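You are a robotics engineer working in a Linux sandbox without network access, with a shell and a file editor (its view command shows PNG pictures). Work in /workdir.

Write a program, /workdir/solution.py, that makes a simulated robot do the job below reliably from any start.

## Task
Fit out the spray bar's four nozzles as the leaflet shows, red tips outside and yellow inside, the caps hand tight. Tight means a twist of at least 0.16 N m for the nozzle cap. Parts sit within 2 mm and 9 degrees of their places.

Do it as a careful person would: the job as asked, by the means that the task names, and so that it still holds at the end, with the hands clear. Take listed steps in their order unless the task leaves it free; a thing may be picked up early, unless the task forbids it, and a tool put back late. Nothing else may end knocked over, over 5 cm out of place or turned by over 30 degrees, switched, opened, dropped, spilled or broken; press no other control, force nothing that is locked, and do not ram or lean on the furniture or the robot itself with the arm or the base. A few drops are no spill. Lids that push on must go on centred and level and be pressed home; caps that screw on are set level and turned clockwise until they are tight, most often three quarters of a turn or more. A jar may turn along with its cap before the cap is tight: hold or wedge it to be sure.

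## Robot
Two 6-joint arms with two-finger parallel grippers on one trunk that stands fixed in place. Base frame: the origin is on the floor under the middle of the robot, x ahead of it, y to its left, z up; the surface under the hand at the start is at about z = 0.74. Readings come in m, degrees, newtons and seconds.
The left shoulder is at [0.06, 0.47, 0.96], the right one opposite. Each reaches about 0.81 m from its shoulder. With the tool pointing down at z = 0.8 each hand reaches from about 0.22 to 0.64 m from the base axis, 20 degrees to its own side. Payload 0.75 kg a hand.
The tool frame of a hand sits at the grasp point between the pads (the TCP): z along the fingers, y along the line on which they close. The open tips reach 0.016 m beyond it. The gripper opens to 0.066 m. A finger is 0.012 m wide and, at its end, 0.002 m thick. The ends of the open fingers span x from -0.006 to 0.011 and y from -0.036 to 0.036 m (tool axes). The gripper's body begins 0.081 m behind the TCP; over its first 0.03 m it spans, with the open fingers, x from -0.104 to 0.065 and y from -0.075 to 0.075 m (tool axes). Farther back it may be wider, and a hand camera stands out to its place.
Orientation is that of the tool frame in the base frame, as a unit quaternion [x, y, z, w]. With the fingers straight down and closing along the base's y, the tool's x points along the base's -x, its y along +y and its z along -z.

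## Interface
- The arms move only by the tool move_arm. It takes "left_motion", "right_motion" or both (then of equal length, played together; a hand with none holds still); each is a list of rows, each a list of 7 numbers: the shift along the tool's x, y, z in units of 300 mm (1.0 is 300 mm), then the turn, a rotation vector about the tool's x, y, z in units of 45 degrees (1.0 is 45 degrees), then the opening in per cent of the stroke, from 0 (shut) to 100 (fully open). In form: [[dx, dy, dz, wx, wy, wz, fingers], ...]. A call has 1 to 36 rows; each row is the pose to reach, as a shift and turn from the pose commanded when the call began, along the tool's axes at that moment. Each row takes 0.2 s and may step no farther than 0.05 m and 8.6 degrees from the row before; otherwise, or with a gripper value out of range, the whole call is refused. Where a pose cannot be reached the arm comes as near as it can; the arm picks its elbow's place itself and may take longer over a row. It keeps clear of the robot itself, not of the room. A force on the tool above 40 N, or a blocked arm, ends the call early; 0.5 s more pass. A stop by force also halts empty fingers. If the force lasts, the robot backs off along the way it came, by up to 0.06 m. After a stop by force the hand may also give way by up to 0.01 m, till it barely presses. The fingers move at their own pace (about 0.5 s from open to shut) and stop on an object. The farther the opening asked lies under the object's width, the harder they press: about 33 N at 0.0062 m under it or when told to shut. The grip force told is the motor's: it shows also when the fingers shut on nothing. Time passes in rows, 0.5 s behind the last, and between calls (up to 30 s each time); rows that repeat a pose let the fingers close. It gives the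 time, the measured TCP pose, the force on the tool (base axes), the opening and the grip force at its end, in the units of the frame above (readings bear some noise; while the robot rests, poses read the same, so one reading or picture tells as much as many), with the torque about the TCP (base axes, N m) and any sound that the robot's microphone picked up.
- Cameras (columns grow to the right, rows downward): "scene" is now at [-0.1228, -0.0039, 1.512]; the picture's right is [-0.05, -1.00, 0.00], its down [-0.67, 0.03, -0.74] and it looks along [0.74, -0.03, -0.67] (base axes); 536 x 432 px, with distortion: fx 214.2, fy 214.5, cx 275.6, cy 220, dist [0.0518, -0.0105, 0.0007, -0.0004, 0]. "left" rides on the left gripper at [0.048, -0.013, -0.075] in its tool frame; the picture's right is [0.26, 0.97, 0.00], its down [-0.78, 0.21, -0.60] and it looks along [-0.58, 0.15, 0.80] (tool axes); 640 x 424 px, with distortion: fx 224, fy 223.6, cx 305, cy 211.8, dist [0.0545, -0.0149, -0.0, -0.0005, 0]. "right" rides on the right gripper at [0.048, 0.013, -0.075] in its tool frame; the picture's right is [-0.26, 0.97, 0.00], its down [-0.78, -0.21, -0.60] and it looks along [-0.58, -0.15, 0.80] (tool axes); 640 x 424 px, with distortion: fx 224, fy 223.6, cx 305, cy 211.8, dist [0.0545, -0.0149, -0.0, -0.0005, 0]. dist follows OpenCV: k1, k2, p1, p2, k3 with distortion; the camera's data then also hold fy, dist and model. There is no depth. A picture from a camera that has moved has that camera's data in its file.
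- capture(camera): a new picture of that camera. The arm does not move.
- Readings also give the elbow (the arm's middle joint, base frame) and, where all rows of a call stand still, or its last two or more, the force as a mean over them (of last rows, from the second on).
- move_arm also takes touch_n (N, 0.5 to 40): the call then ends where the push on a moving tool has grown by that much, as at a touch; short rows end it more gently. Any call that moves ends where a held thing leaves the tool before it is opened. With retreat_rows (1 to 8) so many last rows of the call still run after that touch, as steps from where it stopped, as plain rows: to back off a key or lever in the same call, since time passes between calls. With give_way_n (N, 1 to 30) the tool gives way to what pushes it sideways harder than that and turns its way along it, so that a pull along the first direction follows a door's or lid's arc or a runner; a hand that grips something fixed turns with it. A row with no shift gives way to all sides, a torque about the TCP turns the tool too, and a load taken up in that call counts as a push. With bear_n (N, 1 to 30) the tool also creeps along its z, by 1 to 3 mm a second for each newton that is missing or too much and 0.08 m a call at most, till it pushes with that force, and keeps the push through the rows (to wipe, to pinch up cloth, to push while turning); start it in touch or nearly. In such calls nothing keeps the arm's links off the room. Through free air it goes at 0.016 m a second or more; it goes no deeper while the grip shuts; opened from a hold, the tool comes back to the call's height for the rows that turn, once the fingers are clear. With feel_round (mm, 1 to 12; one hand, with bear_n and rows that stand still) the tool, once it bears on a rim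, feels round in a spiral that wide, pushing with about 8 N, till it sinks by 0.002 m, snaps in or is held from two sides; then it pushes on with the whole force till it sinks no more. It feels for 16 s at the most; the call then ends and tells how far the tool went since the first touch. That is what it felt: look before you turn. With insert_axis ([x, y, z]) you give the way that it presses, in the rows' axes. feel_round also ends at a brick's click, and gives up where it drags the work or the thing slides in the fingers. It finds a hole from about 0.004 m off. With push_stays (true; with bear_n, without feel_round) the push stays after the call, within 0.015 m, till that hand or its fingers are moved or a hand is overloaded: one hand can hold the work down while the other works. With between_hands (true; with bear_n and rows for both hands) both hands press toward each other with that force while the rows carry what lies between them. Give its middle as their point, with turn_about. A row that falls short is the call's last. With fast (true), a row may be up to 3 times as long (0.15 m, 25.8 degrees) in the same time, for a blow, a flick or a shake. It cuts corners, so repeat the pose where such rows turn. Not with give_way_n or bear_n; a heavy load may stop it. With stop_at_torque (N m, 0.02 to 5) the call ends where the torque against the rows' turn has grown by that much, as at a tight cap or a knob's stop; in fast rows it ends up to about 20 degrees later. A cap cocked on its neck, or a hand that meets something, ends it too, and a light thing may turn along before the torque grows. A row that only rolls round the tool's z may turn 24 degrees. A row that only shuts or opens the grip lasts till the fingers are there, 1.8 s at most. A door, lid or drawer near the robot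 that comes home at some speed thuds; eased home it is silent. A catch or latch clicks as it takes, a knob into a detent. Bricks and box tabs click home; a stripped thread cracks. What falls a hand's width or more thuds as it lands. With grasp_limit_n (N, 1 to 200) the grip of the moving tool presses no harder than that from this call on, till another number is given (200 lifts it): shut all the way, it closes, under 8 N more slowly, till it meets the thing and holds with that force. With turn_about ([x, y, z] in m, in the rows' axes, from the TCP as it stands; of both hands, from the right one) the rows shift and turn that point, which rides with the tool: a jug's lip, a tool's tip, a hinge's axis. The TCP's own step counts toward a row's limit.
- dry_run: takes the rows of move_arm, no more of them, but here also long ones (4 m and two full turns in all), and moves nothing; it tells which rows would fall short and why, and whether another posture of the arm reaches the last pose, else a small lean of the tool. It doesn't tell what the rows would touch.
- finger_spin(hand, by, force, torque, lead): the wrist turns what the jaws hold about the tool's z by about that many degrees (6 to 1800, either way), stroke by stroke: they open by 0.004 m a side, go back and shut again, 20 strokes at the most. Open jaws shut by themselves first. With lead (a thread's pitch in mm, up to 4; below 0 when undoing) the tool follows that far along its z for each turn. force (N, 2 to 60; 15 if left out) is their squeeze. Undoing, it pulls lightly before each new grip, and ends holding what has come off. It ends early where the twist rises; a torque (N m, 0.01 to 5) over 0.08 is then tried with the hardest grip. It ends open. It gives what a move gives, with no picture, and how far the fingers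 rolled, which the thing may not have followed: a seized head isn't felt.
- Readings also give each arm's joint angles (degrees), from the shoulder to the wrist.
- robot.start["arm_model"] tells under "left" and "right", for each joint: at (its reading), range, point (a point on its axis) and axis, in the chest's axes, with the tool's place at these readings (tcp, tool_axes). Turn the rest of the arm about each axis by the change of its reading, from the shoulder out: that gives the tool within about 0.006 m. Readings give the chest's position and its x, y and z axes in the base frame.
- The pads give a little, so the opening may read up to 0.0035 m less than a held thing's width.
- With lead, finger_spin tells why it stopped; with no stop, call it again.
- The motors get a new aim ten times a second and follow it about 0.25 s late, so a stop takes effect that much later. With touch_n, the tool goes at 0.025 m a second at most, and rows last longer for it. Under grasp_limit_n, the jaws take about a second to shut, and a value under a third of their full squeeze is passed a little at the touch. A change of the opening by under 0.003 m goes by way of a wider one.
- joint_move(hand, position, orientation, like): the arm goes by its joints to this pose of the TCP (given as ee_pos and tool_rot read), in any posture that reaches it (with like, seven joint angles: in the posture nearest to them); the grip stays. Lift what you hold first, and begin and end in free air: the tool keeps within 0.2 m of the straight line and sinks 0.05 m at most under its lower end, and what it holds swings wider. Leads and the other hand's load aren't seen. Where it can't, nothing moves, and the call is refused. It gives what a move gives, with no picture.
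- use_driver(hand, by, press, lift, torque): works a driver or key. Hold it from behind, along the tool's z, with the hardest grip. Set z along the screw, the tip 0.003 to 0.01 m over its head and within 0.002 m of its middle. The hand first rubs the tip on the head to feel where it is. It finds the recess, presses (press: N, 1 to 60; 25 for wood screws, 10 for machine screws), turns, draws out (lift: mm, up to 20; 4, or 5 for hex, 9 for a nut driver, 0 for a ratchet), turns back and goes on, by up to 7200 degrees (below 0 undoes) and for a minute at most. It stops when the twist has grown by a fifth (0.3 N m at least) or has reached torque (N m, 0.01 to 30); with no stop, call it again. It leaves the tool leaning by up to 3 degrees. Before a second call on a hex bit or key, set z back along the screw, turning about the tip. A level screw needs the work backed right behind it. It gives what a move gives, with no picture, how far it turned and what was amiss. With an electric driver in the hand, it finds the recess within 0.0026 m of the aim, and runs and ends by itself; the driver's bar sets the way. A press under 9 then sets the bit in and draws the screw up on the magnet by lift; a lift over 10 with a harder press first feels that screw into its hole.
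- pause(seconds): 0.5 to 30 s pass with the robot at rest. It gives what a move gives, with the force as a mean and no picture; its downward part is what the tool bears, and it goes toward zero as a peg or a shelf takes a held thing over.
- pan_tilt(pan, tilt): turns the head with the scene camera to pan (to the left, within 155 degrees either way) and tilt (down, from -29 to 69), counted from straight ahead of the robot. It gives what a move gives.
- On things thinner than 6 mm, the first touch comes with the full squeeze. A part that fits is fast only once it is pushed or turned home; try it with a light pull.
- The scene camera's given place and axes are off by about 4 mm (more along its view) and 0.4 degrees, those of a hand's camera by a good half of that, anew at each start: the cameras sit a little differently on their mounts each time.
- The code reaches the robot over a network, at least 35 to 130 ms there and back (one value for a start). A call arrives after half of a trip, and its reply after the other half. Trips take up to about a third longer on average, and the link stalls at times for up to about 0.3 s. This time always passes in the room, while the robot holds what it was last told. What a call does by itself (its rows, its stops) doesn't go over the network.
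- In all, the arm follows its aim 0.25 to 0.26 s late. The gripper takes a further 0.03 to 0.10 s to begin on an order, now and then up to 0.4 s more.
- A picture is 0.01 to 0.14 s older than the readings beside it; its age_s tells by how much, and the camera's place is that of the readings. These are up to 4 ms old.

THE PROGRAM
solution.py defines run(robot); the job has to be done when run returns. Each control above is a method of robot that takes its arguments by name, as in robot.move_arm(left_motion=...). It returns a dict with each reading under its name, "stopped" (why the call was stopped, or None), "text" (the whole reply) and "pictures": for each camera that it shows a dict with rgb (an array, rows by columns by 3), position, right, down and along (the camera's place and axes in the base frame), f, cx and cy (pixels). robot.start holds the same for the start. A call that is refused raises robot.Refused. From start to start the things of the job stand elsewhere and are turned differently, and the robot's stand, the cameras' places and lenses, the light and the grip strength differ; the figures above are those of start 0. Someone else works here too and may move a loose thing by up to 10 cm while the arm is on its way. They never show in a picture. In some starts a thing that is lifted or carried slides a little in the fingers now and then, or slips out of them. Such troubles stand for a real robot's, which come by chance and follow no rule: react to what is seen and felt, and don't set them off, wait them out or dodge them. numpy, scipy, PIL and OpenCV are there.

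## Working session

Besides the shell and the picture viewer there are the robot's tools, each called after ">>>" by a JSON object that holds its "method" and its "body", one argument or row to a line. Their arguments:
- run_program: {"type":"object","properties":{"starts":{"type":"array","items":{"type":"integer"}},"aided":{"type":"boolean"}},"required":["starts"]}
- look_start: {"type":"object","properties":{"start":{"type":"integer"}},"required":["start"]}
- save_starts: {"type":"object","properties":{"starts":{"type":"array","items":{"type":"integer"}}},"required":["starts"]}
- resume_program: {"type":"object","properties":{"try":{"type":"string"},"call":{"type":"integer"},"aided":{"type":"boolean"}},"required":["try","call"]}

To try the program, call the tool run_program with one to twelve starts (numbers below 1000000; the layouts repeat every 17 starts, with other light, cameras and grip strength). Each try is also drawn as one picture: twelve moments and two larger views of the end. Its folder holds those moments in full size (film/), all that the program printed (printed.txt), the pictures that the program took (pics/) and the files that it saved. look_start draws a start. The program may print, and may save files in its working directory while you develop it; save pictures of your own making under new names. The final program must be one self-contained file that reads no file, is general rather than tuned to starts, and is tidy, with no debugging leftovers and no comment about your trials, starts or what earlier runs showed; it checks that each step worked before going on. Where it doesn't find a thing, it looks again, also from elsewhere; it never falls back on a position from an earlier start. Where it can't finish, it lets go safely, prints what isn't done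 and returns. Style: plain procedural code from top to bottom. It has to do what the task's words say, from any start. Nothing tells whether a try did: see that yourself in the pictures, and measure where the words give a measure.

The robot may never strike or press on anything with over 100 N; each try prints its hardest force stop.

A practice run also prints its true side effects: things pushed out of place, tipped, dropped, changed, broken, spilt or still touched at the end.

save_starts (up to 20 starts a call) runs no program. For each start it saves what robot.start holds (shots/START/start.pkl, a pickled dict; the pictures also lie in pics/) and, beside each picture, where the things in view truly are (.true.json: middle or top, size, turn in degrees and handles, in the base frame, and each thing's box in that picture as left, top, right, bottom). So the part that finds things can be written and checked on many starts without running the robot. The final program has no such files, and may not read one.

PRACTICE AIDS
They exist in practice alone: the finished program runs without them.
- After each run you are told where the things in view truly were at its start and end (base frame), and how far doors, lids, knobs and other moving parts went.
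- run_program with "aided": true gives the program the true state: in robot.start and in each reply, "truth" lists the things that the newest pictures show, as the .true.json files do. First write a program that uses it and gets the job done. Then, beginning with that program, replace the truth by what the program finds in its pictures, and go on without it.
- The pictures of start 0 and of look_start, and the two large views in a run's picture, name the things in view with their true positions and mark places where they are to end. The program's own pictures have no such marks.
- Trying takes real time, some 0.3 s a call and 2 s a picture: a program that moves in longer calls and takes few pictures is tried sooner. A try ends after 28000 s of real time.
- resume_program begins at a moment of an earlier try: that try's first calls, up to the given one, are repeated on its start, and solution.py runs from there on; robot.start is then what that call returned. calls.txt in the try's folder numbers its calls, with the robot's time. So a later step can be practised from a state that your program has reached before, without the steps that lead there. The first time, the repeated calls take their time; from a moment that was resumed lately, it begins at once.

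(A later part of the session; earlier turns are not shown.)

```bash
cd /workdir; sed -n 1,520p solution.py
```

```text
"""Fit out the spray bar: strainers, swirl cores, tips, then caps screwed hand tight.

Things are found by fitting their outlines to the pictures of the hands' cameras; the same
pictures calibrate the arms. Each part is looked at on its neck before the next one is fetched.

Lengths are in mm, joint angles (q) in radians, headings, leans and tilts in degrees, and poses are
4 x 4 matrices in the base frame.
"""
from itertools import product

import cv2
import numpy as np
from scipy.linalg import block_diag
from scipy.spatial import ConvexHull
from scipy.spatial.transform import Rotation

HANDS = ("left", "right")
SIDE = {"left": 1.0, "right": -1.0}
JOINTS = [0, 1, 3, 4, 5, 6]  # the third of the seven readings is no joint
X, Y, Z = np.eye(3)
STROKE = 66.0
FINGERTIP = np.array([3.4, 0.0, 16.0])  # middle of the fingers' ends, in the tool frame
UPPER_ARM, FOREARM, WRIST_TO_TOOL, ELBOW_SET = 305.8, 300.0, 200.0, 0.1958
TABLE_TOP = 740.0
DECK_FRONT, DECK_TOP = 189.0, 866.0  # the plate that carries the arms, with a margin


# ---------------------------------------------------------------- geometry

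def unit(v):
    return v / np.maximum(np.linalg.norm(v, axis=-1, keepdims=True), 1e-12)


def length(v):
    return float(np.linalg.norm(v))


def angle_between(a, b):
    return float(np.degrees(np.arccos(np.clip(unit(a) @ unit(b), -1, 1))))


def azimuth(v):
    return float(np.degrees(np.arctan2(v[1], v[0])))


def wrapped(degrees):
    return (degrees + 180) % 360 - 180


def rotation(vector):
    return cv2.Rodrigues(np.asarray(vector, float))[0]


def rotation_vector(matrix):
    return Rotation.from_matrix(matrix).as_rotvec()


def turn(axis, degrees):
    return rotation(np.radians(degrees) * axis)


def pose(position=(0, 0, 0), axes=None):
    result = np.eye(4)
    result[:3, 3] = position
    if axes is not None:
        result[:3, :3] = axes
    return result


def inverse(frame):
    return pose(-frame[:3, 3] @ frame[:3, :3], frame[:3, :3].T)


def apply(frame, points):
    return np.asarray(points) @ frame[:3, :3].T + frame[:3, 3]


def shifted(frame, shift):
    return pose(frame[:3, 3] + shift, frame[:3, :3])


def squared_up(matrix):
    u, _, vt = np.linalg.svd(matrix)
    return u @ vt


# ---------------------------------------------------------------- kinematics

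def forward(arm, q):
    """The tool's pose at these joint angles, and its Jacobian."""
    frame, points, axes = np.eye(4), [], []
    for axis, point, change in zip(arm["axes"], arm["points"], q - arm["at"]):
        points.append(apply(frame, point))
        axes.append(frame[:3, :3] @ axis)
        step = rotation(axis * change)
        frame = frame @ pose(point - step @ point, step)
    frame = frame @ arm["tool"]
    axes = np.array(axes)
    return frame, np.vstack([np.cross(axes, frame[:3, 3] - np.array(points)).T, axes.T])


def refine_joints(arm, tool, q):
    """The joint angles close to q that give this tool pose."""
    scale = np.array([1, 1, 1, 200, 200, 200])
    for _ in range(12):
        frame, jacobian = forward(arm, q)
        error = scale * np.r_[tool[:3, 3] - frame[:3, 3],
                              rotation_vector(tool[:3, :3] @ frame[:3, :3].T)]
        if length(error) < 0.01:
            break
        jacobian = jacobian * scale[:, None]
        q = q + np.linalg.solve(jacobian.T @ jacobian + 40 * np.eye(6), jacobian.T @ error)
    return q


def camera_pose(picture):
    axes = np.c_[picture["right"], picture["down"], picture["along"]]
    return pose(1000 * np.array(picture["position"]), squared_up(axes))


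def tool_pose(reply, hand):
    return pose(1000 * np.array(reply[hand + "_ee_pos"]),
                Rotation.from_quat(reply[hand + "_tool_rot"]).as_matrix())


def make_arm(start, hand):
    """An arm's geometry, the corrections to it that pictures will tell, and its state."""
    model = start["arm_model"][hand]
    chest = pose(1000 * np.array(start["chest position"]), np.array(start["chest axes"]).T)
    tool = chest @ pose(1000 * np.array(model["tcp"]), squared_up(np.array(model["tool_axes"]).T))
    at = np.radians(model["at"])[JOINTS]
    arm = {
        "hand": hand, "at": at, "tool": tool,
        "limits": np.radians(model["range"])[JOINTS],
        "points": apply(chest, 1000 * np.array(model["point"])[JOINTS]),
        "axes": unit(np.array(model["axis"])[JOINTS] @ chest[:3, :3].T),
        "camera": inverse(tool @ pose(FINGERTIP)) @ camera_pose(start["pictures"][hand]),
        "base": np.eye(4), "offsets": np.zeros(6), "end": pose(FINGERTIP),
        "q": at.copy(), "aim": tool_pose(start, hand), "way": np.zeros(6), "sag": 0.0,
        "width": 1000 * start[hand + "_grip_width"], "opening": STROKE, "load": None,
        "twist": 0.0, "aim_known": False, "tried": [],
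    }
    arm["signs"] = np.sign(forward(arm, np.zeros(6))[1][3:].sum(axis=0))
    return arm


def grip_pose(arm, q=None):
    """Where the middle between the fingers' ends truly is, with the tool's axes."""
    q = arm["q"] if q is None else q
    return arm["base"] @ forward(arm, q + arm["offsets"])[0] @ arm["end"]


def true_camera(arm, q):
    return grip_pose(arm, q) @ arm["camera"]


def hand_axes(heading, lean):
    """Fingers down and closing level, the camera toward the heading, the tips leaning that way."""
    return turn(Z, heading) @ turn(Y, -lean) @ np.diag([1.0, -1.0, -1.0])


def bearing(arm, point):
    return azimuth(point - arm["points"][1])


def solve_joints(arm, grip):
    """The joint readings that put the fingers' ends at this pose, or None if out of reach."""
    tool = inverse(arm["base"]) @ grip @ inverse(arm["end"])
    wrist = apply(tool, -WRIST_TO_TOOL * Z) - arm["points"][1]
    cosine = (wrist @ wrist - UPPER_ARM ** 2 - FOREARM ** 2) / (2 * UPPER_ARM * FOREARM)
    if abs(cosine) > 0.99:
        return None
    bend, waist = np.arccos(cosine), np.arctan2(wrist[1], wrist[0])
    shoulder = (np.arctan2(length(wrist[:2]), wrist[2]) - ELBOW_SET
                - np.arctan2(FOREARM * np.sin(bend), UPPER_ARM + FOREARM * cosine))
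    rest = (rotation(waist * Z) @ rotation((shoulder + bend + ELBOW_SET) * Y)).T @ tool[:3, :3]
    q = np.array([waist, shoulder, bend + ELBOW_SET, np.arctan2(rest[1, 2], rest[0, 2]),
                  np.arccos(np.clip(rest[2, 2], -1, 1)), np.arctan2(rest[2, 1], -rest[2, 0])])
    return refine_joints(arm, tool, q * arm["signs"]) - arm["offsets"]


def ease(arm, q):
    """Degrees by which a posture keeps from joint limits, a straight elbow and a straight wrist."""
    if q is None:
        return -1.0
    corners = apply(forward(arm, q)[0], np.vstack(HAND_BODY) + FINGERTIP)
    if ((corners[:, 0] < DECK_FRONT) & (corners[:, 2] < DECK_TOP)).any():
        return -1.0
    return float(np.degrees(min((q - arm["limits"][:, 0]).min(), (arm["limits"][:, 1] - q).min(),
                                0.5 * (q[2] - 0.5), q[4] - 0.2, 2.6 - q[2])))


# ---------------------------------------------------------------- shapes
# A shape is a set of convex solids with sample points along their edges. An edge's tone gives the
# ways in which the (logarithmic) colour may change across it, from the inside to the outside.

TONES = {
    "dark": [(0.33, 0.33, 0.33)] * 2,
    "bright": [(-0.33, -0.33, -0.33)] * 2,
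    "green": [(1.0, -1.0, 0.0)] * 2,
    "blue": [(0.6, 0.0, -0.6)] * 2,
    "red": [(-0.6, 0.6, 0.0), (-0.4, 0.0, 0.0)],
    "yellow": [(-0.5, -0.35, 0.55), (-0.1, -0.7, 0.1)],
    "brass": [(-0.3, -0.4, 0.7), (-0.17, -0.25, 0.0)],
    "grey": [(-0.3, 2.2, -0.9), (-1.0, 1.6, -1.5)],
}


def circle(radius, count=24):
    angles = 2 * np.pi * np.arange(count) / count
    return radius * np.c_[np.cos(angles), np.sin(angles)]


def prism(corners, low, high, tone, place=np.eye(4), spacing=2.0):
    """A convex polygon (corners anticlockwise) drawn out along z."""
    corners = np.c_[corners, np.zeros(len(corners))]
    following = np.roll(corners, -1, axis=0)
    normals = unit(np.cross(following - corners, Z))
    rows = []
    for a, b, normal, before in zip(corners, following, normals, np.roll(normals, 1, axis=0)):
        for start, end, other in ((a + low * Z, b + low * Z, -Z), (a + high * Z, b + high * Z, Z),
                                  (a + low * Z, a + high * Z, before)):
            count = max(1, round(length(end - start) / spacing))
            rows += [(start + (end - start) * (k + 0.5) / count, unit(end - start),
                      unit(normal + other), normal, other) for k in range(count)]
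    rows = np.array(rows) @ place[:3, :3].T
    rows[:, 0] += place[:3, 3]
    faces = np.vstack([normals, -Z, Z]) @ place[:3, :3].T
    levels = np.r_[(normals * corners).sum(axis=1), -low, high] + faces @ place[:3, 3]
    return {"rows": rows, "tone": tone, "faces": faces, "levels": levels}


def cylinder(radius, low, high, tone, place=np.eye(4)):
    return prism(circle(1.006 * radius), low, high, tone, place)


def box(x0, x1, y0, y1, low, high, tone, spacing=3.0):
    return prism([(x0, y0), (x1, y0), (x1, y1), (x0, y1)], low, high, tone, spacing=spacing)


def ring(radius, height, tone, place=np.eye(4), count=24):
    """A circle that shows on a face, such as the mouth of a hole."""
    out = np.c_[circle(1.0, count), np.zeros(count)]
    up = np.tile(Z, (count, 1))
    rows = np.stack([radius * out + height * Z, np.cross(up, out), out, up, -up], axis=1)
    rows = rows @ place[:3, :3].T
    rows[:, 0] += place[:3, 3]
    return {"rows": rows, "tone": tone}


def line(start, end, outward, tone):
    count = round(length(np.subtract(end, start)))
    rows = [(point, unit(np.subtract(end, start)), outward, Z, -Z)
            for point in np.linspace(start, end, count + 1)[1:-1]]
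    return {"rows": np.array(rows, float), "tone": tone}


def shape(*pieces):
    drawn = [piece for piece in pieces if piece["tone"]]
    counts = [len(piece["rows"]) for piece in drawn]
    return {
        "rows": np.concatenate([piece["rows"] for piece in drawn]),
        "tone": np.repeat([piece["tone"] for piece in drawn], counts),
        "colour": np.repeat([TONES[piece["tone"]] for piece in drawn], counts, axis=0),
        "painted": np.repeat(["faces" not in piece for piece in drawn], counts),
        "solids": [piece for piece in pieces if "faces" in piece],
    }


def entry_along(solid, eye, rays):
    """How far along each ray it enters the solid (infinite where it misses)."""
    room = solid["levels"] - solid["faces"] @ eye
    speed = rays @ solid["faces"].T
    reach = room / np.where(np.abs(speed) < 1e-9, 1e-9, speed)
    enters = np.where(speed < -1e-9, reach, 0).max(axis=1)
    leaves = np.where(speed < -1e-9, np.inf, reach).min(axis=1)
    return np.where(enters < leaves, enters, np.inf)


def outline(model, eye):
    """The edge samples that stand out from this viewpoint, and their outward directions."""
    points, tangents, outward, first, second = model["rows"].transpose(1, 0, 2)
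    rays = points - eye
    chosen = np.flatnonzero((first * rays).sum(axis=1) * (second * rays).sum(axis=1) < 0)
    rays, painted = rays[chosen], model["painted"][chosen]
    across = unit(np.cross(tangents[chosen], rays))
    across *= np.sign((across * outward[chosen]).sum(axis=1))[:, None]
    near = 1 - 0.5 / np.linalg.norm(rays, axis=1)
    seen = ~painted | (np.abs((first[chosen] * unit(rays)).sum(axis=1)) > 0.3)
    for solid in model["solids"]:
        alike = ~painted & (model["tone"][chosen] == solid["tone"])
        entry = entry_along(solid, eye, rays + 0.7 * alike[:, None] * across)
        seen &= np.where(alike, np.isinf(entry), entry > near)
    return chosen[seen], across[seen]


# ---------------------------------------------------------------- the things, as measured
# The board's frame has its origin in the middle of its top, and the bar's on the board under its
# tee. A part's frame is in its middle, with z the way that is up when it is fitted.

BOARD_HALF, BOARD_THICK = np.array([150.0, 320.0]), 14.0
BAR_ON_BOARD = pose((74.4, 0, 0))
NECKS = [pose((0, y, 55)) for y in (135, 45, -45, -135)]
BORE = 8.0
HOLDERS = [pose((-15.3, 75 + 58 * k, 0)) for k in range(4)]

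BOARD = shape(
    *[box(-150, 150, -320, 320, low, low + 4.9, None, 2.0) for low in (-5, -BOARD_THICK)],
    box(-150, 150, -320, 320, -0.1, 0, "green", 10.0),
    box(48.5, 60.5, -161.5, 161.5, 0, 9.3, "dark"),
    *[box(48.5, 101.5, low, low + 11.5, 0, 9.3, "dark") for low in (-161.5, 150)],
    *[box(90, 101.5, low, low + 20, 0, 9.3, "dark") for low in (-150, 130)],
    *[ring(3, 10, "bright", pose((x, y, 0))) for x in (54.5, 95.5) for y in (-155.5, 155.5)],
    *[ring(5.5, 10.5, "dark", holder) for holder in HOLDERS],
    *[cylinder(8.2, 0, 10.5, None, holder) for holder in HOLDERS],
    *[box(59.5, 89.5, neck[1, 3] - 15, neck[1, 3] + 15, 0, 63, None) for neck in NECKS],
    box(67, 83, -135, 135, 10, 26, None), box(65, 120, -10, 10, 8, 28, None))

NECK_PIECES = cylinder(10.5, -16, 0, "dark"), cylinder(12, -25, -17, None), ring(BORE, 0, "dark")
NECK = shape(*NECK_PIECES)
NOZZLE_BODY = shape(*NECK_PIECES, box(-14, 14, -14, 14, -46, -25, "dark", 1.5))
NECK_WALL = box(BORE, 10.5, -4.4, 4.4, -30, 0, None)  # an eighth of it

BAR = shape(
    *[box(-14, 14, neck[1, 3] - 14, neck[1, 3] + 14, 9, 30, "dark") for neck in NECKS],
    *[cylinder(10.5, -16, 0, "dark", neck) for neck in NECKS],
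    *[cylinder(12, -25, -17, None, neck) for neck in NECKS],
    box(-10.3, 10.3, -10.3, 10.3, 8.7, 28.3, "brass"), box(5, 45, -10, 10, 8, 28, None),
    cylinder(8, -135, 135, None, pose((0, 0, 18), turn(X, 90))))
BAR_FOOTPRINT = [((0, 0), (10, 150)), ((22, 0), (36, 15)),
                 *[(neck[:2, 3], (18, 18)) for neck in NECKS]]

PARTS = {
    "strainer": shape(cylinder(7.5, 10, 12, "bright"), ring(3.3, 12, "dark"),
                      cylinder(4.7, -9.5, 10, "grey"), cylinder(5.1, -12, -9.5, "bright"),
                      cylinder(5.1, -1.3, 0.3, "bright")),
    "core": shape(prism(circle(7.5, 6), -4, 4, "brass")),
    **{colour + " tip": shape(cylinder(7.5, -7.5, -2.5, colour), cylinder(5.7, -2.5, 4.7, colour),
                              cylinder(4.2, 4.7, 7.5, colour), ring(0.75, 7.5, "dark", count=8))
       for colour in ("red", "yellow", "blue")},
    "cap": shape(cylinder(15, -9, 9, "grey"), ring(5.8, 9, "dark"),
                 ring(11.3, 9, "dark", pose(axes=turn(X, 180)))),
}
TIPS = ["red tip", "yellow tip", "yellow tip", "red tip"]
RADII = {kind: 15.0 if kind == "cap" else 7.5 for kind in PARTS}

# Corners of a finger: y counts outward from its pad, and z back from its end.
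FINGER_END = np.array([(5.24, 0, 0), (-5.24, 0, 0)])
FINGER_HULL = np.array([(4.6, 0, 0), (-4.6, 0, 0), (-36, 9.4, -71), (15, 8, -75), (5.5, 36, -37),
                        (20, 50, -60), (-36, 70, -75), (20, 70, -75)])

# Corners of the convex pieces of a hand, from the middle between the fingers' ends.
FINGER = np.array([(5.3, 0, 0), (-5.3, 0, 0), (5.3, 2.5, 0), (-5.3, 2, 0), (9.2, 14.4, -25),
                   (-36, 0, -80), (-36, 30, -80), (18, 0, -80), (18, 40, -80)])
HAND_BODY = [np.array([(x, y, z) for x in xs for y in (-half, half) for z in (front, -135)], float)
             for xs, half, front in (((-40, 25), 76, -92), ((20, 63), 36, -90),
                                     ((-108, -30), 26, -116))]


def by_kind(strainer, core, tip, cap):
    return {"strainer": strainer, "core": core, **dict.fromkeys(TIPS, tip), "cap": cap}


def on_finger(points, width, side):
    return (np.asarray(points) + Y * width / 2) * (1, side, 1)


def finger_edges(width):
    lines = []
    for side in (-1, 1):
        front, back, inner, outer = on_finger([*FINGER_END, (-15.85, 2.89, -30), (9.2, 14.4, -25)],
                                              width, side)
        lines += [line(front, back, Z, "dark"), line(back, inner, -side * Y, "dark"),
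                  line(front, outer, Z, "dark")]
    return shape(*lines)


# ---------------------------------------------------------------- pictures

def project(lens, points):
    """Pixels of points given in the camera's own frame."""
    fx, fy, cx, cy, k1, k2, p1, p2, k3 = lens
    depth = np.maximum(points[..., 2], 1.0)
    x, y = points[..., 0] / depth, points[..., 1] / depth
    r2 = np.minimum(x * x + y * y, 4.0)
    radial = 1 + r2 * (k1 + r2 * (k2 + r2 * k3))
    inside = r2 < 4.0
    u = x * radial + inside * (2 * p1 * x * y + p2 * (r2 + 2 * x * x))
    v = y * radial + inside * (2 * p2 * x * y + p1 * (r2 + 2 * y * y))
    return np.stack([fx * u + cx, fy * v + cy], axis=-1)


def pixels_of(view, points):
    return project(view["lens"], apply(inverse(view["camera"]), points))


def sample(image, pixels):
    """The image's values at an (n, m, 2) array of pixels."""
    return cv2.remap(image, pixels.astype(np.float32), None, cv2.INTER_LINEAR)


def is_free(view, pixels):
    """Which pixels lie in the picture and clear of the fingers."""
    rows, columns = view["free"].shape
    u = np.clip(np.rint(pixels[..., 0]), 0, columns - 1).astype(int)
    v = np.clip(np.rint(pixels[..., 1]), 0, rows - 1).astype(int)
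    return view["free"][v, u] > 0


def strongest(change, colour, steps, favour):
    """Place, strength and index of the best edge along each row of colour changes."""
    strength = (colour @ change.transpose(0, 2, 1)).max(axis=1)
    before, middle, after = strength[:, :-2], strength[:, 1:-1], strength[:, 2:]
    peaks = np.where((middle >= before) & (middle > after), np.maximum(middle, 0), 0)
    best = np.arange(len(peaks)), (peaks * favour).argmax(axis=1)
    bend = np.minimum(before[best] - 2 * middle[best] + after[best], -1e-6)
    offset = steps[best[1]] + np.clip(0.25 * (before[best] - after[best]) / bend, -0.25, 0.25)
    return offset, np.where((peaks * favour)[best] > 0, peaks[best], 0), best[1]


def match_edges(view, model, place, reach, screens=()):
    """Search the picture across the model's outline, up to reach pixels either way.

    Gives the edge points, how many pixels each moves outward per mm of shift, the offsets at
    which edges were found, and how clear these are (0 to 1). Screens are (solid, pose) pairs
    that may stand in front.
    """
    eye = view["camera"][:3, 3]
    chosen, across = outline(model, apply(inverse(place), eye))
    points = apply(place, model["rows"][chosen, 0])
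    keep = is_free(view, pixels_of(view, points))
    for solid, frame in screens:
        rays = (points - eye) @ frame[:3, :3]
        keep &= entry_along(solid, apply(inverse(frame), eye), rays) > 0.98
    chosen, points, across = chosen[keep], points[keep], across[keep] @ place[:3, :3].T
    if not len(chosen):
        return {"points": points, "slope": points, "offset": np.zeros(0), "clear": np.zeros(0),
                "chosen": chosen}
    spread = pixels_of(view, points[:, None] + 0.05 * np.vstack([np.zeros(3), np.eye(3)]))
    pixels, per_mm = spread[:, 0], (spread[:, 1:] - spread[:, :1]) / 0.05
    along = unit(np.einsum("nk,nkp->np", model["rows"][chosen, 1] @ place[:3, :3].T, per_mm))
    normal = along[:, ::-1] * (1, -1)
    normal *= np.sign(np.einsum("nk,nkp,np->n", across, per_mm, normal))[:, None]
    steps = np.arange(-reach - 1.5, reach + 1.51, 0.5)
    probes = pixels[:, None] + steps[:, None] * normal[:, None]
    profile = 25 + sum(sample(view["smooth"], probes + side * along[:, None]) / 3.0
                       for side in (-1, 0, 1))
    change, level = profile[:, 4:] - profile[:, :-4], profile[:, 2:-2]
    colour, steps = model["colour"][chosen], steps[3:-3]
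    rough, _, best = strongest(change / level, colour, steps, np.exp(-0.7 * (steps / reach) ** 2))
    level = level[np.arange(len(best)), best + 1][:, None]
    offset, strength, _ = strongest(change / level, colour, steps,
                                    np.abs(steps - rough[:, None]) < 1.3)
    clear = np.clip((strength - 0.03) / 0.12, 0, 1)
    clear *= is_free(view, pixels + offset[:, None] * normal)
    return {"points": points, "slope": np.einsum("nkp,np->nk", per_mm, normal), "offset": offset,
            "clear": clear, "chosen": chosen}


def twist_rows(match, centre):
    """Pixels that each edge moves for a shift and a small turn about the centre."""
    return np.c_[match["slope"], np.cross(match["points"] - centre, match["slope"])]


def robust_step(rows, offsets, clear, state, spread, tolerance):
    """The step that best explains the offsets, with state kept to about its spread."""
    prior = np.diag(1.0 / np.asarray(spread, float) ** 2)
    step = np.zeros(rows.shape[1])
    for scale in tolerance * np.array([3, 2, 1.4, 1, 1, 1]):
        weight = clear / (1 + ((offsets - rows @ step) / scale) ** 2) ** 2
        step = np.linalg.solve((rows.T * weight) @ rows + prior,
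                               rows.T @ (weight * offsets) - prior @ state)
    return step


def agreement(match, tolerance=1.0):
    return match["clear"] * np.exp(-0.5 * (match["offset"] / tolerance) ** 2)


def joined(matches):
    return {key: np.concatenate([match[key] for match in matches]) for key in matches[0]}


def fit_pose(views, model, place, spread, reaches, screens=()):
    """Move the model, by about spread (shift, then turn), till its outline fits the pictures.

    Of several pictures each has a little play, as its camera's place is not known exactly.
    """
    plays = np.repeat([view.get("play", 0.5 * (len(views) > 1)) for view in views], 3)
    spread = np.maximum(np.r_[spread, plays], 1e-6)
    state = np.zeros(len(spread))
    for reach in reaches:
        moved = [{**view, "camera": shifted(view["camera"], -play)}
                 for view, play in zip(views, state[6:].reshape(-1, 3))]
        matches = [match_edges(view, model, place, reach, screens) for view in moved]
        match = joined(matches)
        rows = np.c_[twist_rows(match, place[:3, 3]), block_diag(*[m["slope"] for m in matches])]
        step = robust_step(rows, match["offset"], match["clear"], state, spread, reach / 3)
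        match["offset"] = match["offset"] - rows @ step
        state += step
        place = pose(place[:3, 3] + step[:3], rotation(step[3:6]) @ place[:3, :3])
    return place, match


def share_seen(match):
    tolerance = np.hypot(0.55, 0.4 * np.linalg.norm(match["slope"], axis=1))
    return agreement(match, tolerance).sum() / (len(match["offset"]) + 3)


def best_fit(views, model, guesses, spread, reaches, screens=()):
    """The best of the fits from these poses, and the share of its outline that was seen."""
    for stage, kept in ((reaches[:2], 5), (reaches[1:], 1)):
        fits = [fit_pose(views, model, guess, spread, stage, screens) for guess in guesses]
        fits = sorted(fits, key=lambda fit: -share_seen(fit[1]))[:kept]
        guesses = [place for place, _ in fits]
    return guesses[0], share_seen(fits[0][1])


# ---------------------------------------------------------------- motion
```

```bash
cd /workdir; sed -n 520,1130p solution.py
```

```text
CLEAR_HEIGHT = TABLE_TOP + 112
BOARD_TO_LEAFLET = 165.0


def take_readings(world, reply):
    for hand, arm in world["arms"].items():
        rough = np.radians(reply[hand + "_joint angles"])[JOINTS]
        arm["q"] = refine_joints(arm, tool_pose(reply, hand), rough)
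        arm["width"] = 1000 * reply[hand + "_grip_width"]
        arm["twist"] = reply[hand + "_ft_torque"][2]


def between(start, end, shift_step, turn_step):
    """Evenly spaced poses that lead from one pose to another."""
    shift, swing = end[:3, 3] - start[:3, 3], rotation_vector(end[:3, :3] @ start[:3, :3].T)
    count = int(np.ceil(max(1, length(shift) / shift_step, length(swing) / turn_step)))
    return [pose(start[:3, 3] + part * shift, rotation(part * swing) @ start[:3, :3])
            for part in np.arange(1, count + 1) / count]


def send(world, arm, aims, opening, **options):
    """Command these tool poses, one after the other; tells whether the twist stopped the arm."""
    arm["opening"] = arm["opening"] if opening is None else float(opening)
    aims = [aim for ends in zip([arm["aim"], *aims], aims) for aim in between(*ends, 48, 0.145)]
    for first in range(0, len(aims), 36):
        batch = aims[first:first + 36]
        rows = [[*(step[:3, 3] / 300).round(8).tolist(),
                 *(np.degrees(rotation_vector(step[:3, :3])) / 45).round(8).tolist(),
                 100 * arm["opening"] / STROKE] for step in inverse(arm["aim"]) @ np.array(batch)]
        reply = world["robot"].move_arm(**{arm["hand"] + "_motion": rows}, **options)
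        take_readings(world, reply)
        arm["aim"] = batch[-1]
        hindrance = reply["stopped"] or next((key for key in reply if "out of reach" in key), None)
        if hindrance:
            for each in world["arms"].values():
                each["way"], each["aim_known"] = np.zeros(6), False
                each["aim"] = forward(each, each["q"] + lag(each, each["q"]))[0]
            if "torque grew" in hindrance:
                return True
            raise RuntimeError(f"the robot reports: {hindrance}")
    return False


def set_fingers(world, arm, opening, **options):
    send(world, arm, [arm["aim"]], opening, **options)


def lag(arm, q):
    """A joint's aim less its angle, by friction and sag; it depends on the way it last turned."""
    reach = length((apply(forward(arm, q)[0], -WRIST_TO_TOOL * Z) - arm["points"][1])[:2])
    friction = np.array([0.12, 0.0018 * reach, 0.43, 0.17, 0.17, 0.17])
    sag = np.array([0, 0.33 + friction[1] + arm["sag"], 0.45, 0, 0.05, 0])
    return np.radians(arm["way"] * friction - sag)


def drive(world, arm, path, opening=None, sinking=False, **options):
    """Take the arm through these joint angles, each aim leading by the joint's lag."""
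    if any(q is None for q in path):
        raise RuntimeError(f"a pose is out of the {arm['hand']} arm's reach")
    aims = []
    for previous, q in zip([arm["q"], *path], path):
        arm["way"] = np.clip(0.7 * arm["way"] + 1500 * (q - previous), -1, 1)
        arm["way"][1] = 1 if sinking else arm["way"][1]
        aims.append(forward(arm, q + lag(arm, q))[0])
    return send(world, arm, aims, opening, **options)


def steering(arm, point):
    """Turns of shoulder and wrist that shift a point of the hand by 1 mm along each axis."""
    tool, jacobian = forward(arm, arm["q"] + arm["offsets"])
    lever = apply(tool @ arm["end"], point) - tool[:3, 3]
    rows = np.vstack([jacobian[:3] + np.cross(jacobian[3:].T, lever).T, jacobian[5]])
    turns = np.zeros((6, 3))
    turns[[1, 3, 4, 5]] = np.linalg.inv(rows[:, [1, 3, 4, 5]])[:, :3]
    return turns.T


def nudge(world, arm, point, shifts):
    """Take a point of the hand through small shifts. The shoulder, which sticks, never rises."""
    turns = steering(arm, point)
    steps = np.asarray(shifts) @ turns
    steps -= np.outer(np.minimum(steps[:, 1], 0) / turns[2, 1], turns[2])
    drive(world, arm, list(arm["q"] + steps), sinking=steps[-1, 1] > 0.0003)


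def straight_path(arm, start, end, pace):
    """Joint angles along the straight way between two poses of the fingers' ends."""
    path = [solve_joints(arm, grip) for grip in between(start, end, pace, 0.08)]
    return [q for q in path if q is not None] or [arm["q"]]


def glide(world, arm, grip, opening=None, pace=15.0):
    drive(world, arm, straight_path(arm, grip_pose(arm), grip, pace), opening)


def lift_off(world, arm):
    glide(world, arm, shifted(grip_pose(arm), 22 * Z), pace=4.5)


def kept_clear(world, arm, q):
    """The posture q, with the hand moved over the bar and the deck, and in front of the leaflet."""
    wall = np.inf if world["board"] is None else world["board"][0, 3] + BOARD_TO_LEAFLET
    for _ in range(2):
        corners = apply(grip_pose(arm, q), np.vstack([np.zeros(3), *HAND_BODY]))
        floor = np.where(corners[:, 0] < DECK_FRONT + 25, DECK_TOP + 25, CLEAR_HEIGHT)
        shift = min(0, wall - corners[:, 0].max()) * X + max(0, (floor - corners[:, 2]).max()) * Z
        rows = forward(arm, q)[1][:3, :3]
        q = q + np.r_[np.linalg.solve(rows.T @ rows + 900 * np.eye(3), rows.T @ shift), 0, 0, 0]
    return q


def raised(grip):
    return shifted(grip, max(0.0, CLEAR_HEIGHT - grip[2, 3]) * Z)


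def reset_aim(world, arm):
    """Rise into free air, and give the arm an aim that is known exactly."""
    if grip_pose(arm)[2, 3] < CLEAR_HEIGHT:
        glide(world, arm, shifted(raised(grip_pose(arm)), 10 * Z))
    aim = forward(arm, arm["q"] + lag(arm, arm["q"]))[0]
    reply = world["robot"].joint_move(
        hand=arm["hand"], position=(aim[:3, 3] / 1000).tolist(),
        orientation=Rotation.from_matrix(aim[:3, :3]).as_quat().tolist(),
        like=np.degrees(np.insert(arm["q"], 2, 0.0)).tolist())
    arm["aim"], arm["aim_known"] = aim, True
    take_readings(world, reply)


def travel(world, arm, grip, opening=None):
    """Go up, over everything on the board, and straight down to this pose."""
    if solve_joints(arm, grip) is None:
        raise RuntimeError(f"a pose is out of the {arm['hand']} arm's reach")
    if not arm["aim_known"]:
        reset_aim(world, arm)
    here, arm["sag"] = grip_pose(arm), 0.0
    rise = straight_path(arm, here, raised(here), 20)
    descent = straight_path(arm, grip, raised(grip), 20)[::-1]
    change = descent[0] - rise[-1]
    ways = [kept_clear(world, arm, rise[-1] + part * change) for part in np.linspace(0, 1, 13)]
    steps = [inverse(forward(arm, a)[0]) @ forward(arm, b)[0] for a, b in zip(ways, ways[1:])]
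    sizes = [(length(step[:3, 3]), length(rotation_vector(step[:3, :3]))) for step in steps]
    rows = np.cumsum([0] + [max(shift / 28, swing / 0.09) for shift, swing in sizes])
    marks = np.linspace(0, rows[-1], int(rows[-1]) + 2)[1:-1]
    over = np.transpose([np.interp(marks, rows, joint) for joint in np.transpose(ways)])
    drive(world, arm, [*rise, *over, *descent, solve_joints(arm, grip)], opening)


def settle(world, arm, goal, point=np.zeros(3), tolerance=1.0):
    """Bring a point of the hand down to the goal in small steps; gives the error that is left."""
    for tries_left in range(5, -1, -1):
        error = goal - apply(grip_pose(arm), point)
        if arm["way"][1] > 0.95:
            lead = refine_joints(arm, arm["aim"], arm["q"]) - arm["q"] - lag(arm, arm["q"])
            arm["sag"] = np.clip(arm["sag"] - np.degrees(lead[1]), -0.4, 0.5)
        if not tries_left or (length(error[:2]) < tolerance and error[2] > -1):
            return error
        overshoot = np.clip(0.7 - 0.15 * error[2], 0.7, 2.3)
        count = 1 + int(length(error) / 3)
        nudge(world, arm, point, np.outer(np.arange(1, count + 1) / count, error + overshoot * Z))


def park(world, arm):
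    """Go to the arm's own side, out of the other arm's way."""
    place = pose((330, 480 * SIDE[arm["hand"]], 960), hand_axes(180, 0))
    if length((grip_pose(arm) - place)[:3, 3]) > 40:
        travel(world, arm, place)


def make_way(world, arm):
    for other in world["arms"].values():
        if other is not arm:
            park(world, other)


# ---------------------------------------------------------------- looking and calibrating

def make_view(picture):
    free = np.zeros(picture["rgb"].shape[:2], np.uint8)
    free[3:-3, 3:-3] = 1
    lens = np.r_[picture["f"], picture["fy"], picture["cx"], picture["cy"], picture["dist"]]
    return {"smooth": cv2.GaussianBlur(np.asarray(picture["rgb"], np.uint8), (0, 0), 0.7),
            "lens": lens, "camera": camera_pose(picture), "free": free}


def mask_fingers(arm, view, margin=5):
    view["free"][3:-3, 3:-3] = 1
    for side in (-1, 1):
        corners = apply(inverse(arm["camera"]), on_finger(FINGER_HULL, view["width"], side))
        hull = cv2.convexHull(np.rint(project(view["lens"], corners)).astype(np.int32))
        cv2.fillConvexPoly(view["free"], hull, 0)
        cv2.polylines(view["free"], [hull], True, 0, margin)


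def look(world, arm):
    """A picture from this hand, placed by the arm's readings."""
    reply = world["robot"].capture(camera=arm["hand"])
    view = make_view(reply["pictures"][arm["hand"]])
    view.update(hand=arm["hand"], q=arm["q"], width=arm["width"], camera=true_camera(arm, arm["q"]))
    mask_fingers(arm, view)
    return view


def find_board(world):
    """The board's pose from the head camera: the greenest rectangle of its size."""
    view = make_view(world["robot"].capture(camera="scene")["pictures"]["scene"])
    height, step = TABLE_TOP + BOARD_THICK, 4.0
    grid = np.stack([*np.mgrid[100:900:step, -700:700:step], np.full((200, 350), height)], axis=-1)
    colours = np.log(10.0 + sample(view["smooth"], pixels_of(view, grid)))
    green = np.clip(colours[..., 1] - colours[..., 0], -0.3, 0.3).astype(np.float32)
    offsets = np.stack([*np.mgrid[-55:56, -95:96], np.zeros((111, 191))], axis=-1) * step
    found = []
    for yaw in range(-12, 13):
        beyond = (np.abs((offsets @ turn(Z, yaw))[..., :2]) - BOARD_HALF).max(axis=-1)
        pattern = (-np.sign(beyond) * (np.abs(beyond) < 25)).astype(np.float32)
        scores = cv2.filter2D(green, -1, pattern / np.abs(pattern).sum())
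        best = np.unravel_index(scores.argmax(), scores.shape)
        found.append((scores[best], pose(grid[best], turn(Z, yaw))))
    score, board = max(found, key=lambda item: item[0])
    if score < 0.03:
        world["robot"].pan_tilt(pan=15 * (world["surveys"] % 3 - 1), tilt=50)
        raise RuntimeError("the board was not seen")
    return board


def calibrate_fingers(arm, views):
    """Find where the hand's camera sits from where it sees the ends of the open fingers."""
    blend = {"smooth": sum(view["smooth"] / np.float32(len(views)) for view in views),
             "lens": views[0]["lens"], "camera": arm["camera"],
             "free": np.ones_like(views[0]["free"])}
    guesses = [pose((x, y, z)) for x in (-4, 0, 4) for y in (-4, 0, 4) for z in (-5, 0, 5)]
    place, score = best_fit([blend], finger_edges(np.median([view["width"] for view in views])),
                            guesses, [3, 3, 3, 0, 0, 0], (10, 6, 3, 2))
    if score < 0.6:
        raise RuntimeError("the fingers were not seen")
    arm["camera"] = inverse(place) @ arm["camera"]
    for view in views:
        mask_fingers(arm, view)


def arm_rows(arm, q, match):
    """Pixels that edges move with errors in the arm's base, its joints and its hand."""
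    tool, jacobian = forward(arm, q + arm["offsets"])
    grip = grip_pose(arm, q)
    return -np.c_[twist_rows(match, arm["points"][1]), twist_rows(match, tool[:3, 3]) @ jacobian,
                  twist_rows(match, grip[:3, 3]) @ block_diag(grip[:3, :3], grip[:3, :3])]


def calibrate_arms(world, views):
    """Fit the errors in each arm's geometry, and the board's place, to the pictures."""
    state, board = np.zeros(39), world["board"]
    spread = ([1.5] * 3 + [0.01] * 3 + [0.05] * 6 + [1] * 3 + [0.005] * 3) * 2 + [4, 4, 0.01]
    for reach in (36, 24, 14, 9, 6, 4, 3, 3, None):
        for arm, errors in zip(world["arms"].values(), state[:36].reshape(2, 6, 3)):
            shoulder = arm["points"][1]
            arm["base"] = pose(shoulder + errors[0], rotation(errors[1])) @ pose(-shoulder)
            arm["offsets"] = errors[2:4].flatten()
            arm["end"] = pose(FINGERTIP + errors[4], rotation(errors[5]))
        world["board"] = pose(board[:3, 3] + (*state[36:38], 0),
                              rotation(state[38] * Z) @ board[:3, :3])
        world["bar"] = world["board"] @ BAR_ON_BOARD
        if reach is None:
            break
        rows, matches = [], []
        for view in views:
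            arm, column = world["arms"][view["hand"]], 18 * HANDS.index(view["hand"])
            view["camera"] = true_camera(arm, view["q"])
            for model, place in ((BOARD, world["board"]), (BAR, world["bar"])):
                match = match_edges(view, model, place, reach)
                match["clear"] *= (reach < 10) | (model["tone"][match["chosen"]] == "green")
                block = np.zeros((len(match["offset"]), len(state)))
                block[:, column:column + 18] = arm_rows(arm, view["q"], match)
                block[:, 36:] = twist_rows(match, world["board"][:3, 3])[:, [0, 1, 5]]
                rows.append(block)
                matches.append(match)
        match = joined(matches)
        state += robust_step(np.vstack(rows), match["offset"], 0.6 / reach * match["clear"], state,
                             spread, reach / 3)
    if agreement(match, 2).mean() < 0.35:
        raise RuntimeError("the pictures do not fit the board")


def place_camera(world, view):
    """Correct the camera's pose by the edges of the board and the bar."""
    state = np.zeros(6)
    for reach in (6, 3, 2):
        eye = view["camera"][:3, 3]
        matches = [match_edges(view, BOARD, world["board"], reach),
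                   match_edges(view, BAR, world["bar"], reach)]
        match = joined(matches)
        step = robust_step(-twist_rows(match, eye), match["offset"], 0.3 * match["clear"], state,
                           [1.2] * 3 + [0.004] * 3, reach / 3)
        state += step
        view["camera"] = pose(eye + step[:3], rotation(step[3:]) @ view["camera"][:3, :3])


def sight(world, arm):
    """A picture placed by the board and the bar, with the way from it to the arm's reckoning."""
    view = look(world, arm)
    place_camera(world, view)
    view["to_arm"] = true_camera(arm, view["q"]) @ inverse(view["camera"])
    return view


def viewpoint(arm, point, preferred, lean=30.0):
    """An easy pose with the fingers' ends at the point, its heading near the preferred one."""
    choices = []
    for heading in range(0, 360, 15):
        grip = pose(point, hand_axes(preferred + heading, lean))
        room = length((apply(grip, (-60, 0, -130)) - arm["points"][1])[:2])
        if room > 190 and ease(arm, solve_joints(arm, grip)) > 8:
            choices.append((min(heading, 360 - heading), grip))
    return min(choices, key=lambda choice: choice[0])[1] if choices else None


def survey(world, arm):
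    """Pictures of this arm's side of the table from many postures, other ones each time."""
    views, side = [], SIDE[arm["hand"]]
    aside, veer = ((40, 30), (0, 0), (-45, 15), (25, -15), (-25, -30))[world["surveys"] % 5]
    for x, height, swing, across in ((-185, 125, 40, (-110, 10, 130, 250, 370)),
                                     (-60, 150, 180, (420, 300, 180)),
                                     (40, 125, -35, (420, 290, 160, 40)),
                                     (-70, 125, -30, (-100, 20, 170))):
        for y in across:
            point = np.array([world["board"][0, 3] + x, side * (y + aside), TABLE_TOP + height])
            reach = (point - arm["points"][1]) * (1, 1, 0)
            point += unit(reach) * max(0.0, 260 - length(reach))
            grip = viewpoint(arm, point, bearing(arm, point) + side * (swing + veer))
            if grip is not None:
                travel(world, arm, grip, STROKE)
                views.append(look(world, arm))
    park(world, arm)
    return views


# ---------------------------------------------------------------- finding the parts

CELL = 1.5
LEAST_SCORE, SURE_SCORE = 0.3, 0.55  # a score is the share of a part's outline that shows

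# What marks a part in a map from above: the map's height over the ground, a mix of its colours,
# the size of the spot, the radius at which the spot has ended, and its least strength.
CUES = [
    (("red tip",), 6, (1, -1.3, 0.3), 2.5, 13, 0.15),
    (("blue tip",), 6, (-0.5, -0.5, 1), 2.5, 13, 0.15),
    (("yellow tip", "core"), 6, (0.3, 0.7, -1), 2.5, 13, 0.1),
    (("cap",), 6, (0.3, -1.3, 1), 6, 23, 0.015),
    (("strainer",), 24, (-0.33, -0.33, -0.33), 1, 5.5, 0.15),
    (("strainer",), 6, (0.53, -0.53, 1), 2.5, 16, 0.12),
    (("strainer",), 6, (1, -1, 0), 2.5, 16, 0.035),
]


def on_board(world, points):
    return apply(inverse(world["board"]), points)


def beyond_board(world, points):
    return (np.abs(on_board(world, points)[..., :2]) - BOARD_HALF).max(axis=-1)


def ground(world, points, margin=0.0):
    """The height of the board or the table under these points."""
    return TABLE_TOP + BOARD_THICK * (beyond_board(world, points) < margin)


def board_screen(world):
    return [(BOARD["solids"][0], world["board"])]


def depth_below(kind, axes):
    """How far a part that is turned like this reaches down from its middle."""
    return -(PARTS[kind]["rows"][:, 0] @ axes[2]).min()


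def gap_under(world, kind, place):
    """How far a part in this pose keeps from the table and the board."""
    points = apply(place, PARTS[kind]["rows"][:, 0])
    heights = points[:, 2] - TABLE_TOP
    return np.minimum(heights, np.maximum(heights - BOARD_THICK, beyond_board(world, points))).min()


def half_height(kind):
    return depth_below(kind, np.eye(3))


def tilt_of(place):
    return angle_between(place[:3, 2], Z)


def colour_map(views, grid):
    """The mean logarithmic colour that the pictures show at these points, and how many do."""
    total, weights, counts = 0.0, 1e-6, 0
    for view in views:
        pixels, rays = pixels_of(view, grid), grid - view["camera"][:3, 3]
        distance = np.linalg.norm(rays, axis=-1)
        seen = is_free(view, pixels) & (rays[..., 2] < -0.6 * distance)
        weight = (seen * (200 / distance) ** 3)[..., None]
        total = total + weight * np.log(15.0 + sample(view["smooth"], pixels))
        weights, counts = weights + weight, counts + seen
    return (total / weights).astype(np.float32), counts


def spots(values, size, radius, least):
    """The cells that stand out from nearly all of a ring around them, strongest first."""
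    cells = np.stack(np.indices(values.shape)[::-1], axis=-1)
    fine = cv2.GaussianBlur(values, (0, 0), min(size, 2) / CELL)
    around = np.sort([sample(fine, cells + offset) for offset in circle(radius / CELL, 12)], axis=0)
    strength = cv2.GaussianBlur(values, (0, 0), size / CELL) - around[-3]
    strength = cv2.GaussianBlur(strength, (0, 0), 0.5 * size / CELL)
    peaks = np.argwhere((strength == cv2.dilate(strength, np.ones((13, 13)))) & (strength > least))
    return sorted(map(tuple, peaks), key=lambda peak: -strength[peak])


def resting_poses(kind, point, tilts):
    """Ways in which a part may stand, lean or lie on this point."""
    turns = [turn(Z, side) @ turn(Y, tilt) @ turn(Z, 30 * (side >= 180))
             for tilt in tilts for side in (range(0, 360, 30) if tilt % 180 else (0, 20, 40))]
    return [pose(point + depth_below(kind, axes) * Z, axes) for axes in turns]


def nearest_views(views, point, count):
    seeing = [view for view in views if is_free(view, pixels_of(view, point))]
    return sorted(seeing, key=lambda view: length(view["camera"][:3, 3] - point))[:count]


def make_part(kind, place, score):
    if kind == "core" and place[2, 2] < 0:  # a core is the same either way up
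        place = place @ pose(axes=turn(X, 180))
    return {"kind": kind, "place": place, "score": score, "inspected": False, "floor": 0.0}


def identify(world, views, kinds, point):
    """The part of one of these kinds that best explains what the pictures show on this point.

    Unless it may lean on the board's edge, a part most likely stands level. A core's outline
    fits a yellow tip better than the other way round, so the tip is given a lead.
    """
    fits, level_favour = [], 0.01 if -3 < beyond_board(world, point) < 20 else 0.12
    for kind in kinds:
        for tilts, play, favour in (((0, 180), 0.0, level_favour), ((40, 90, 140), 0.2, 0)):
            ends = (-8, 0, 8) if play and kind == "strainer" else (0,)
            guesses = [guess @ pose(end * Z) for guess in resting_poses(kind, point, tilts)
                       for end in ends if not end or abs(guess[2, 2]) < 0.1]
            spread = [3, 3, 2 if play else 0.15, play, play, 0.2]
            place, score = best_fit(views, PARTS[kind], guesses, spread, (6, 4, 3, 2),
                                    board_screen(world))
            score -= 0.04 * max(0.0, abs(gap_under(world, kind, place)) - 1.5)
            part = make_part(kind, place, score)
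            lead = favour + 0.1 * (kind == "yellow tip") - 0.04 * (tilt_of(part["place"]) > 160)
            fits.append((score + lead, part))
    return max(fits, key=lambda fit: fit[0])[1]


def best_score_at(parts, point):
    return max((part["score"] for part in parts
                if length((part["place"][:3, 3] - point)[:2]) < RADII[part["kind"]] + 4), default=0)


def find_parts(world, views):
    """The loose parts that the pictures show."""
    cells = np.stack(np.mgrid[-205:170:CELL, -600:560:CELL], axis=-1)
    grid = apply(world["board"], np.dstack([cells, np.zeros(cells.shape[:2])]))
    grid[..., 2] = ground(world, grid, 1.0)
    maps = {height: colour_map(views, grid + height * Z) for height in (6, 24)}
    covered = cv2.erode(np.uint8(maps[6][1] >= 2), np.ones((11, 11))) > 0
    for middle, halves in BAR_FOOTPRINT:
        covered &= (np.abs(cells - BAR_ON_BOARD[:2, 3] - middle) > halves).any(axis=-1)
    for holder in HOLDERS:
        covered &= np.linalg.norm(cells - holder[:2, 3], axis=-1) > 11
    parts = []
    for kinds, height, mix, size, edge, least in CUES:
        for cell in spots(maps[height][0] @ np.float32(mix), size, edge, least):
            if covered[cell] and best_score_at(parts, grid[cell]) < SURE_SCORE:
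                parts.append(identify(world, nearest_views(views, grid[cell] + 6 * Z, 6), kinds,
                                      grid[cell]))
    return [part for part in parts
            if part["score"] >= max(LEAST_SCORE + 0.07, best_score_at(parts, part["place"][:3, 3]))]


def take_stock(world):
    """Look the table over with both hands: calibrate the arms, find the board and the parts."""
    world["surveys"] += 1
    make_way(world, None)
    world["board"], views = find_board(world), []
    for arm in world["arms"].values():
        own = survey(world, arm)
        calibrate_fingers(arm, own)
        views += own
    calibrate_arms(world, views)
    for view in views:
        place_camera(world, view)
    world["parts"] = find_parts(world, views)


def views_around(world, arm, point, heading):
    """Close, slanting pictures of a point from the sides that the arm can reach."""
    views = []
    for side in heading + np.arange(0, 360, 90):
        for lean in (-15, 0, 15, 30):
            axes = hand_axes(side, lean)
            line_of_sight = axes @ unit(np.array([-0.3, 0.0, 1.0]))
            eye = point + line_of_sight * (point[2] - CLEAR_HEIGHT - 80) / -line_of_sight[2]
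            grip = pose(eye - axes @ arm["camera"][:3, 3], axes)
            grip[2, 3] = max(grip[2, 3], CLEAR_HEIGHT)
            if ease(arm, solve_joints(arm, grip)) > 4 and headroom(world, arm, grip, STROKE) > 0:
                travel(world, arm, grip, STROKE)
                views.append(sight(world, arm))
                break
    return views


def inspect(world, arm, part):
    """Find from close by how a part stands or lies."""
    centre = part["place"][:3, 3]
    make_way(world, arm)
    views = views_around(world, arm, centre, azimuth(part["place"][:3, 2]) + 20)
    if len(views) > 1:
        spot = np.r_[centre[:2], ground(world, centre)]
        part.update(identify(world, views, [part["kind"]], spot))
    part["inspected"] = True


# ---------------------------------------------------------------- planning grasps

# Over a part's middle: where the fingers end if it stands, and where they pinch it if it lies.
GRIP_END = by_kind(strainer=8.0, core=0.8, tip=0.0, cap=-1.0)
PINCH = by_kind(strainer=10.0, core=1.5, tip=1.5, cap=3.0)
SLANT = by_kind(strainer=0, core=-8, tip=-8, cap=0)  # as it enters a neck
TOPPLE = by_kind(strainer=15, core=37, tip=31, cap=40)  # from a lesser tilt it rights itself
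LEAN_RANGE = (-45, 40)


def hand_pieces(width):
    return [on_finger(FINGER, width, side) for side in (-1, 1)] + HAND_BODY


def headroom(world, arm, grip, width):
    """How far the hand keeps from the ground, the frame, things beside the board and the robot."""
    corners = apply(grip, np.vstack(hand_pieces(width)))
    away = np.linalg.norm(corners - grip[:3, 3], axis=1)
    ahead, beside, _ = on_board(world, corners).T
    floor = ground(world, corners, -2.0)
    floor[(np.abs(beside) > BOARD_HALF[1] + 90) & (away > 70) & (ahead > -BOARD_HALF[0])] += 30
    floor[(np.abs(ahead - BAR_ON_BOARD[0, 3]) < 26) & (np.abs(beside) < 161)] += 9.5
    floor[corners[:, 0] < DECK_FRONT] = DECK_TOP
    floor[ahead > BOARD_TO_LEAFLET] = 1200
    from_shoulder = np.linalg.norm((corners - arm["points"][1])[:, :2], axis=1).min()
    return min((corners[:, 2] - floor - 0.04 * np.maximum(away - 25, 0)).min(), from_shoulder - 150)


def obstacles(world, point, but=None):
    """Points on the edges of all that stands near this point."""
    things = [(BOARD, world["board"])]
    things += [(PARTS[part["kind"]], part["place"]) for part in world["parts"] if part is not but]
    points = np.vstack([apply(place, solid["rows"][:, 0])
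                        for model, place in things for solid in model["solids"]])
    return points[np.linalg.norm(points - point, axis=1) < 220]


def clearance(grip, width, points):
    """How far the hand keeps from these points, less a margin that grows toward the wrist."""
    points = apply(inverse(grip), points)
    margin = 0.04 * np.maximum(np.linalg.norm(points, axis=1) - 25, 0)
    planes = [ConvexHull(piece).equations for piece in hand_pieces(width)]
    return min(((points @ plane[:, :3].T + plane[:, 3]).max(axis=1) - margin).min(initial=50.0)
               for plane in planes)


def reach_ease(arm, grip):
    """The ease of a pose and of the way straight down to it."""
    return min(ease(arm, solve_joints(arm, end)) for end in (grip, raised(grip)))


def merit(world, arm, grip, width, points):
    """How good a pose is to take or leave a part in; minus infinity if it can't be taken."""
    if headroom(world, arm, grip, width) < 0.5 or (easy := reach_ease(arm, grip)) < 3:
        return -np.inf
    room = clearance(grip, width, points)
    return 0.3 * min(easy, 15) + 1.5 * min(room, 5) + 8 * min(room - 2, 0)


def is_level(part):
    return not 20 < tilt_of(part["place"]) < 160


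def lowest_corner(grip):
    return apply(grip, FINGER_END)[:, 2].min()


def grasp_on(part, grasp):
    """The pose in which the fingers' ends pinch the end of the part that is toward the hand.

    A grasp is the hand's heading and lean, and by how much it keeps ahead of the part's middle.
    """
    (heading, lean, ahead), place, kind = grasp, part["place"], part["kind"]
    axes, middle = hand_axes(heading, lean), place[:3, 3] + ahead * turn(Z, heading) @ X
    if is_level(part):
        grip = pose(middle + GRIP_END[kind] * Z, axes) @ pose(np.clip(lean / 4, -5.4, 5.4) * X)
    else:
        toward_hand = -np.sign(place[:3, 2] @ axes[:, 2]) * place[:3, 2]
        grip = pose(middle + PINCH[kind] * toward_hand, axes) @ pose(3.5 * Z)
    floor = max(part["floor"], place[2, 3] - depth_below(kind, place[:3, :3]))
    return shifted(grip, max(0.0, floor + 1.3 - lowest_corner(grip)) * Z)


def lean_to_stand(part, heading, lean):
    """The hand's lean at which the part, once taken like this, is upright."""
    axis = part["place"][:3, 2] @ turn(Z, heading)
    return wrapped(lean - np.degrees(np.arctan2(-axis[0], axis[2])))
```

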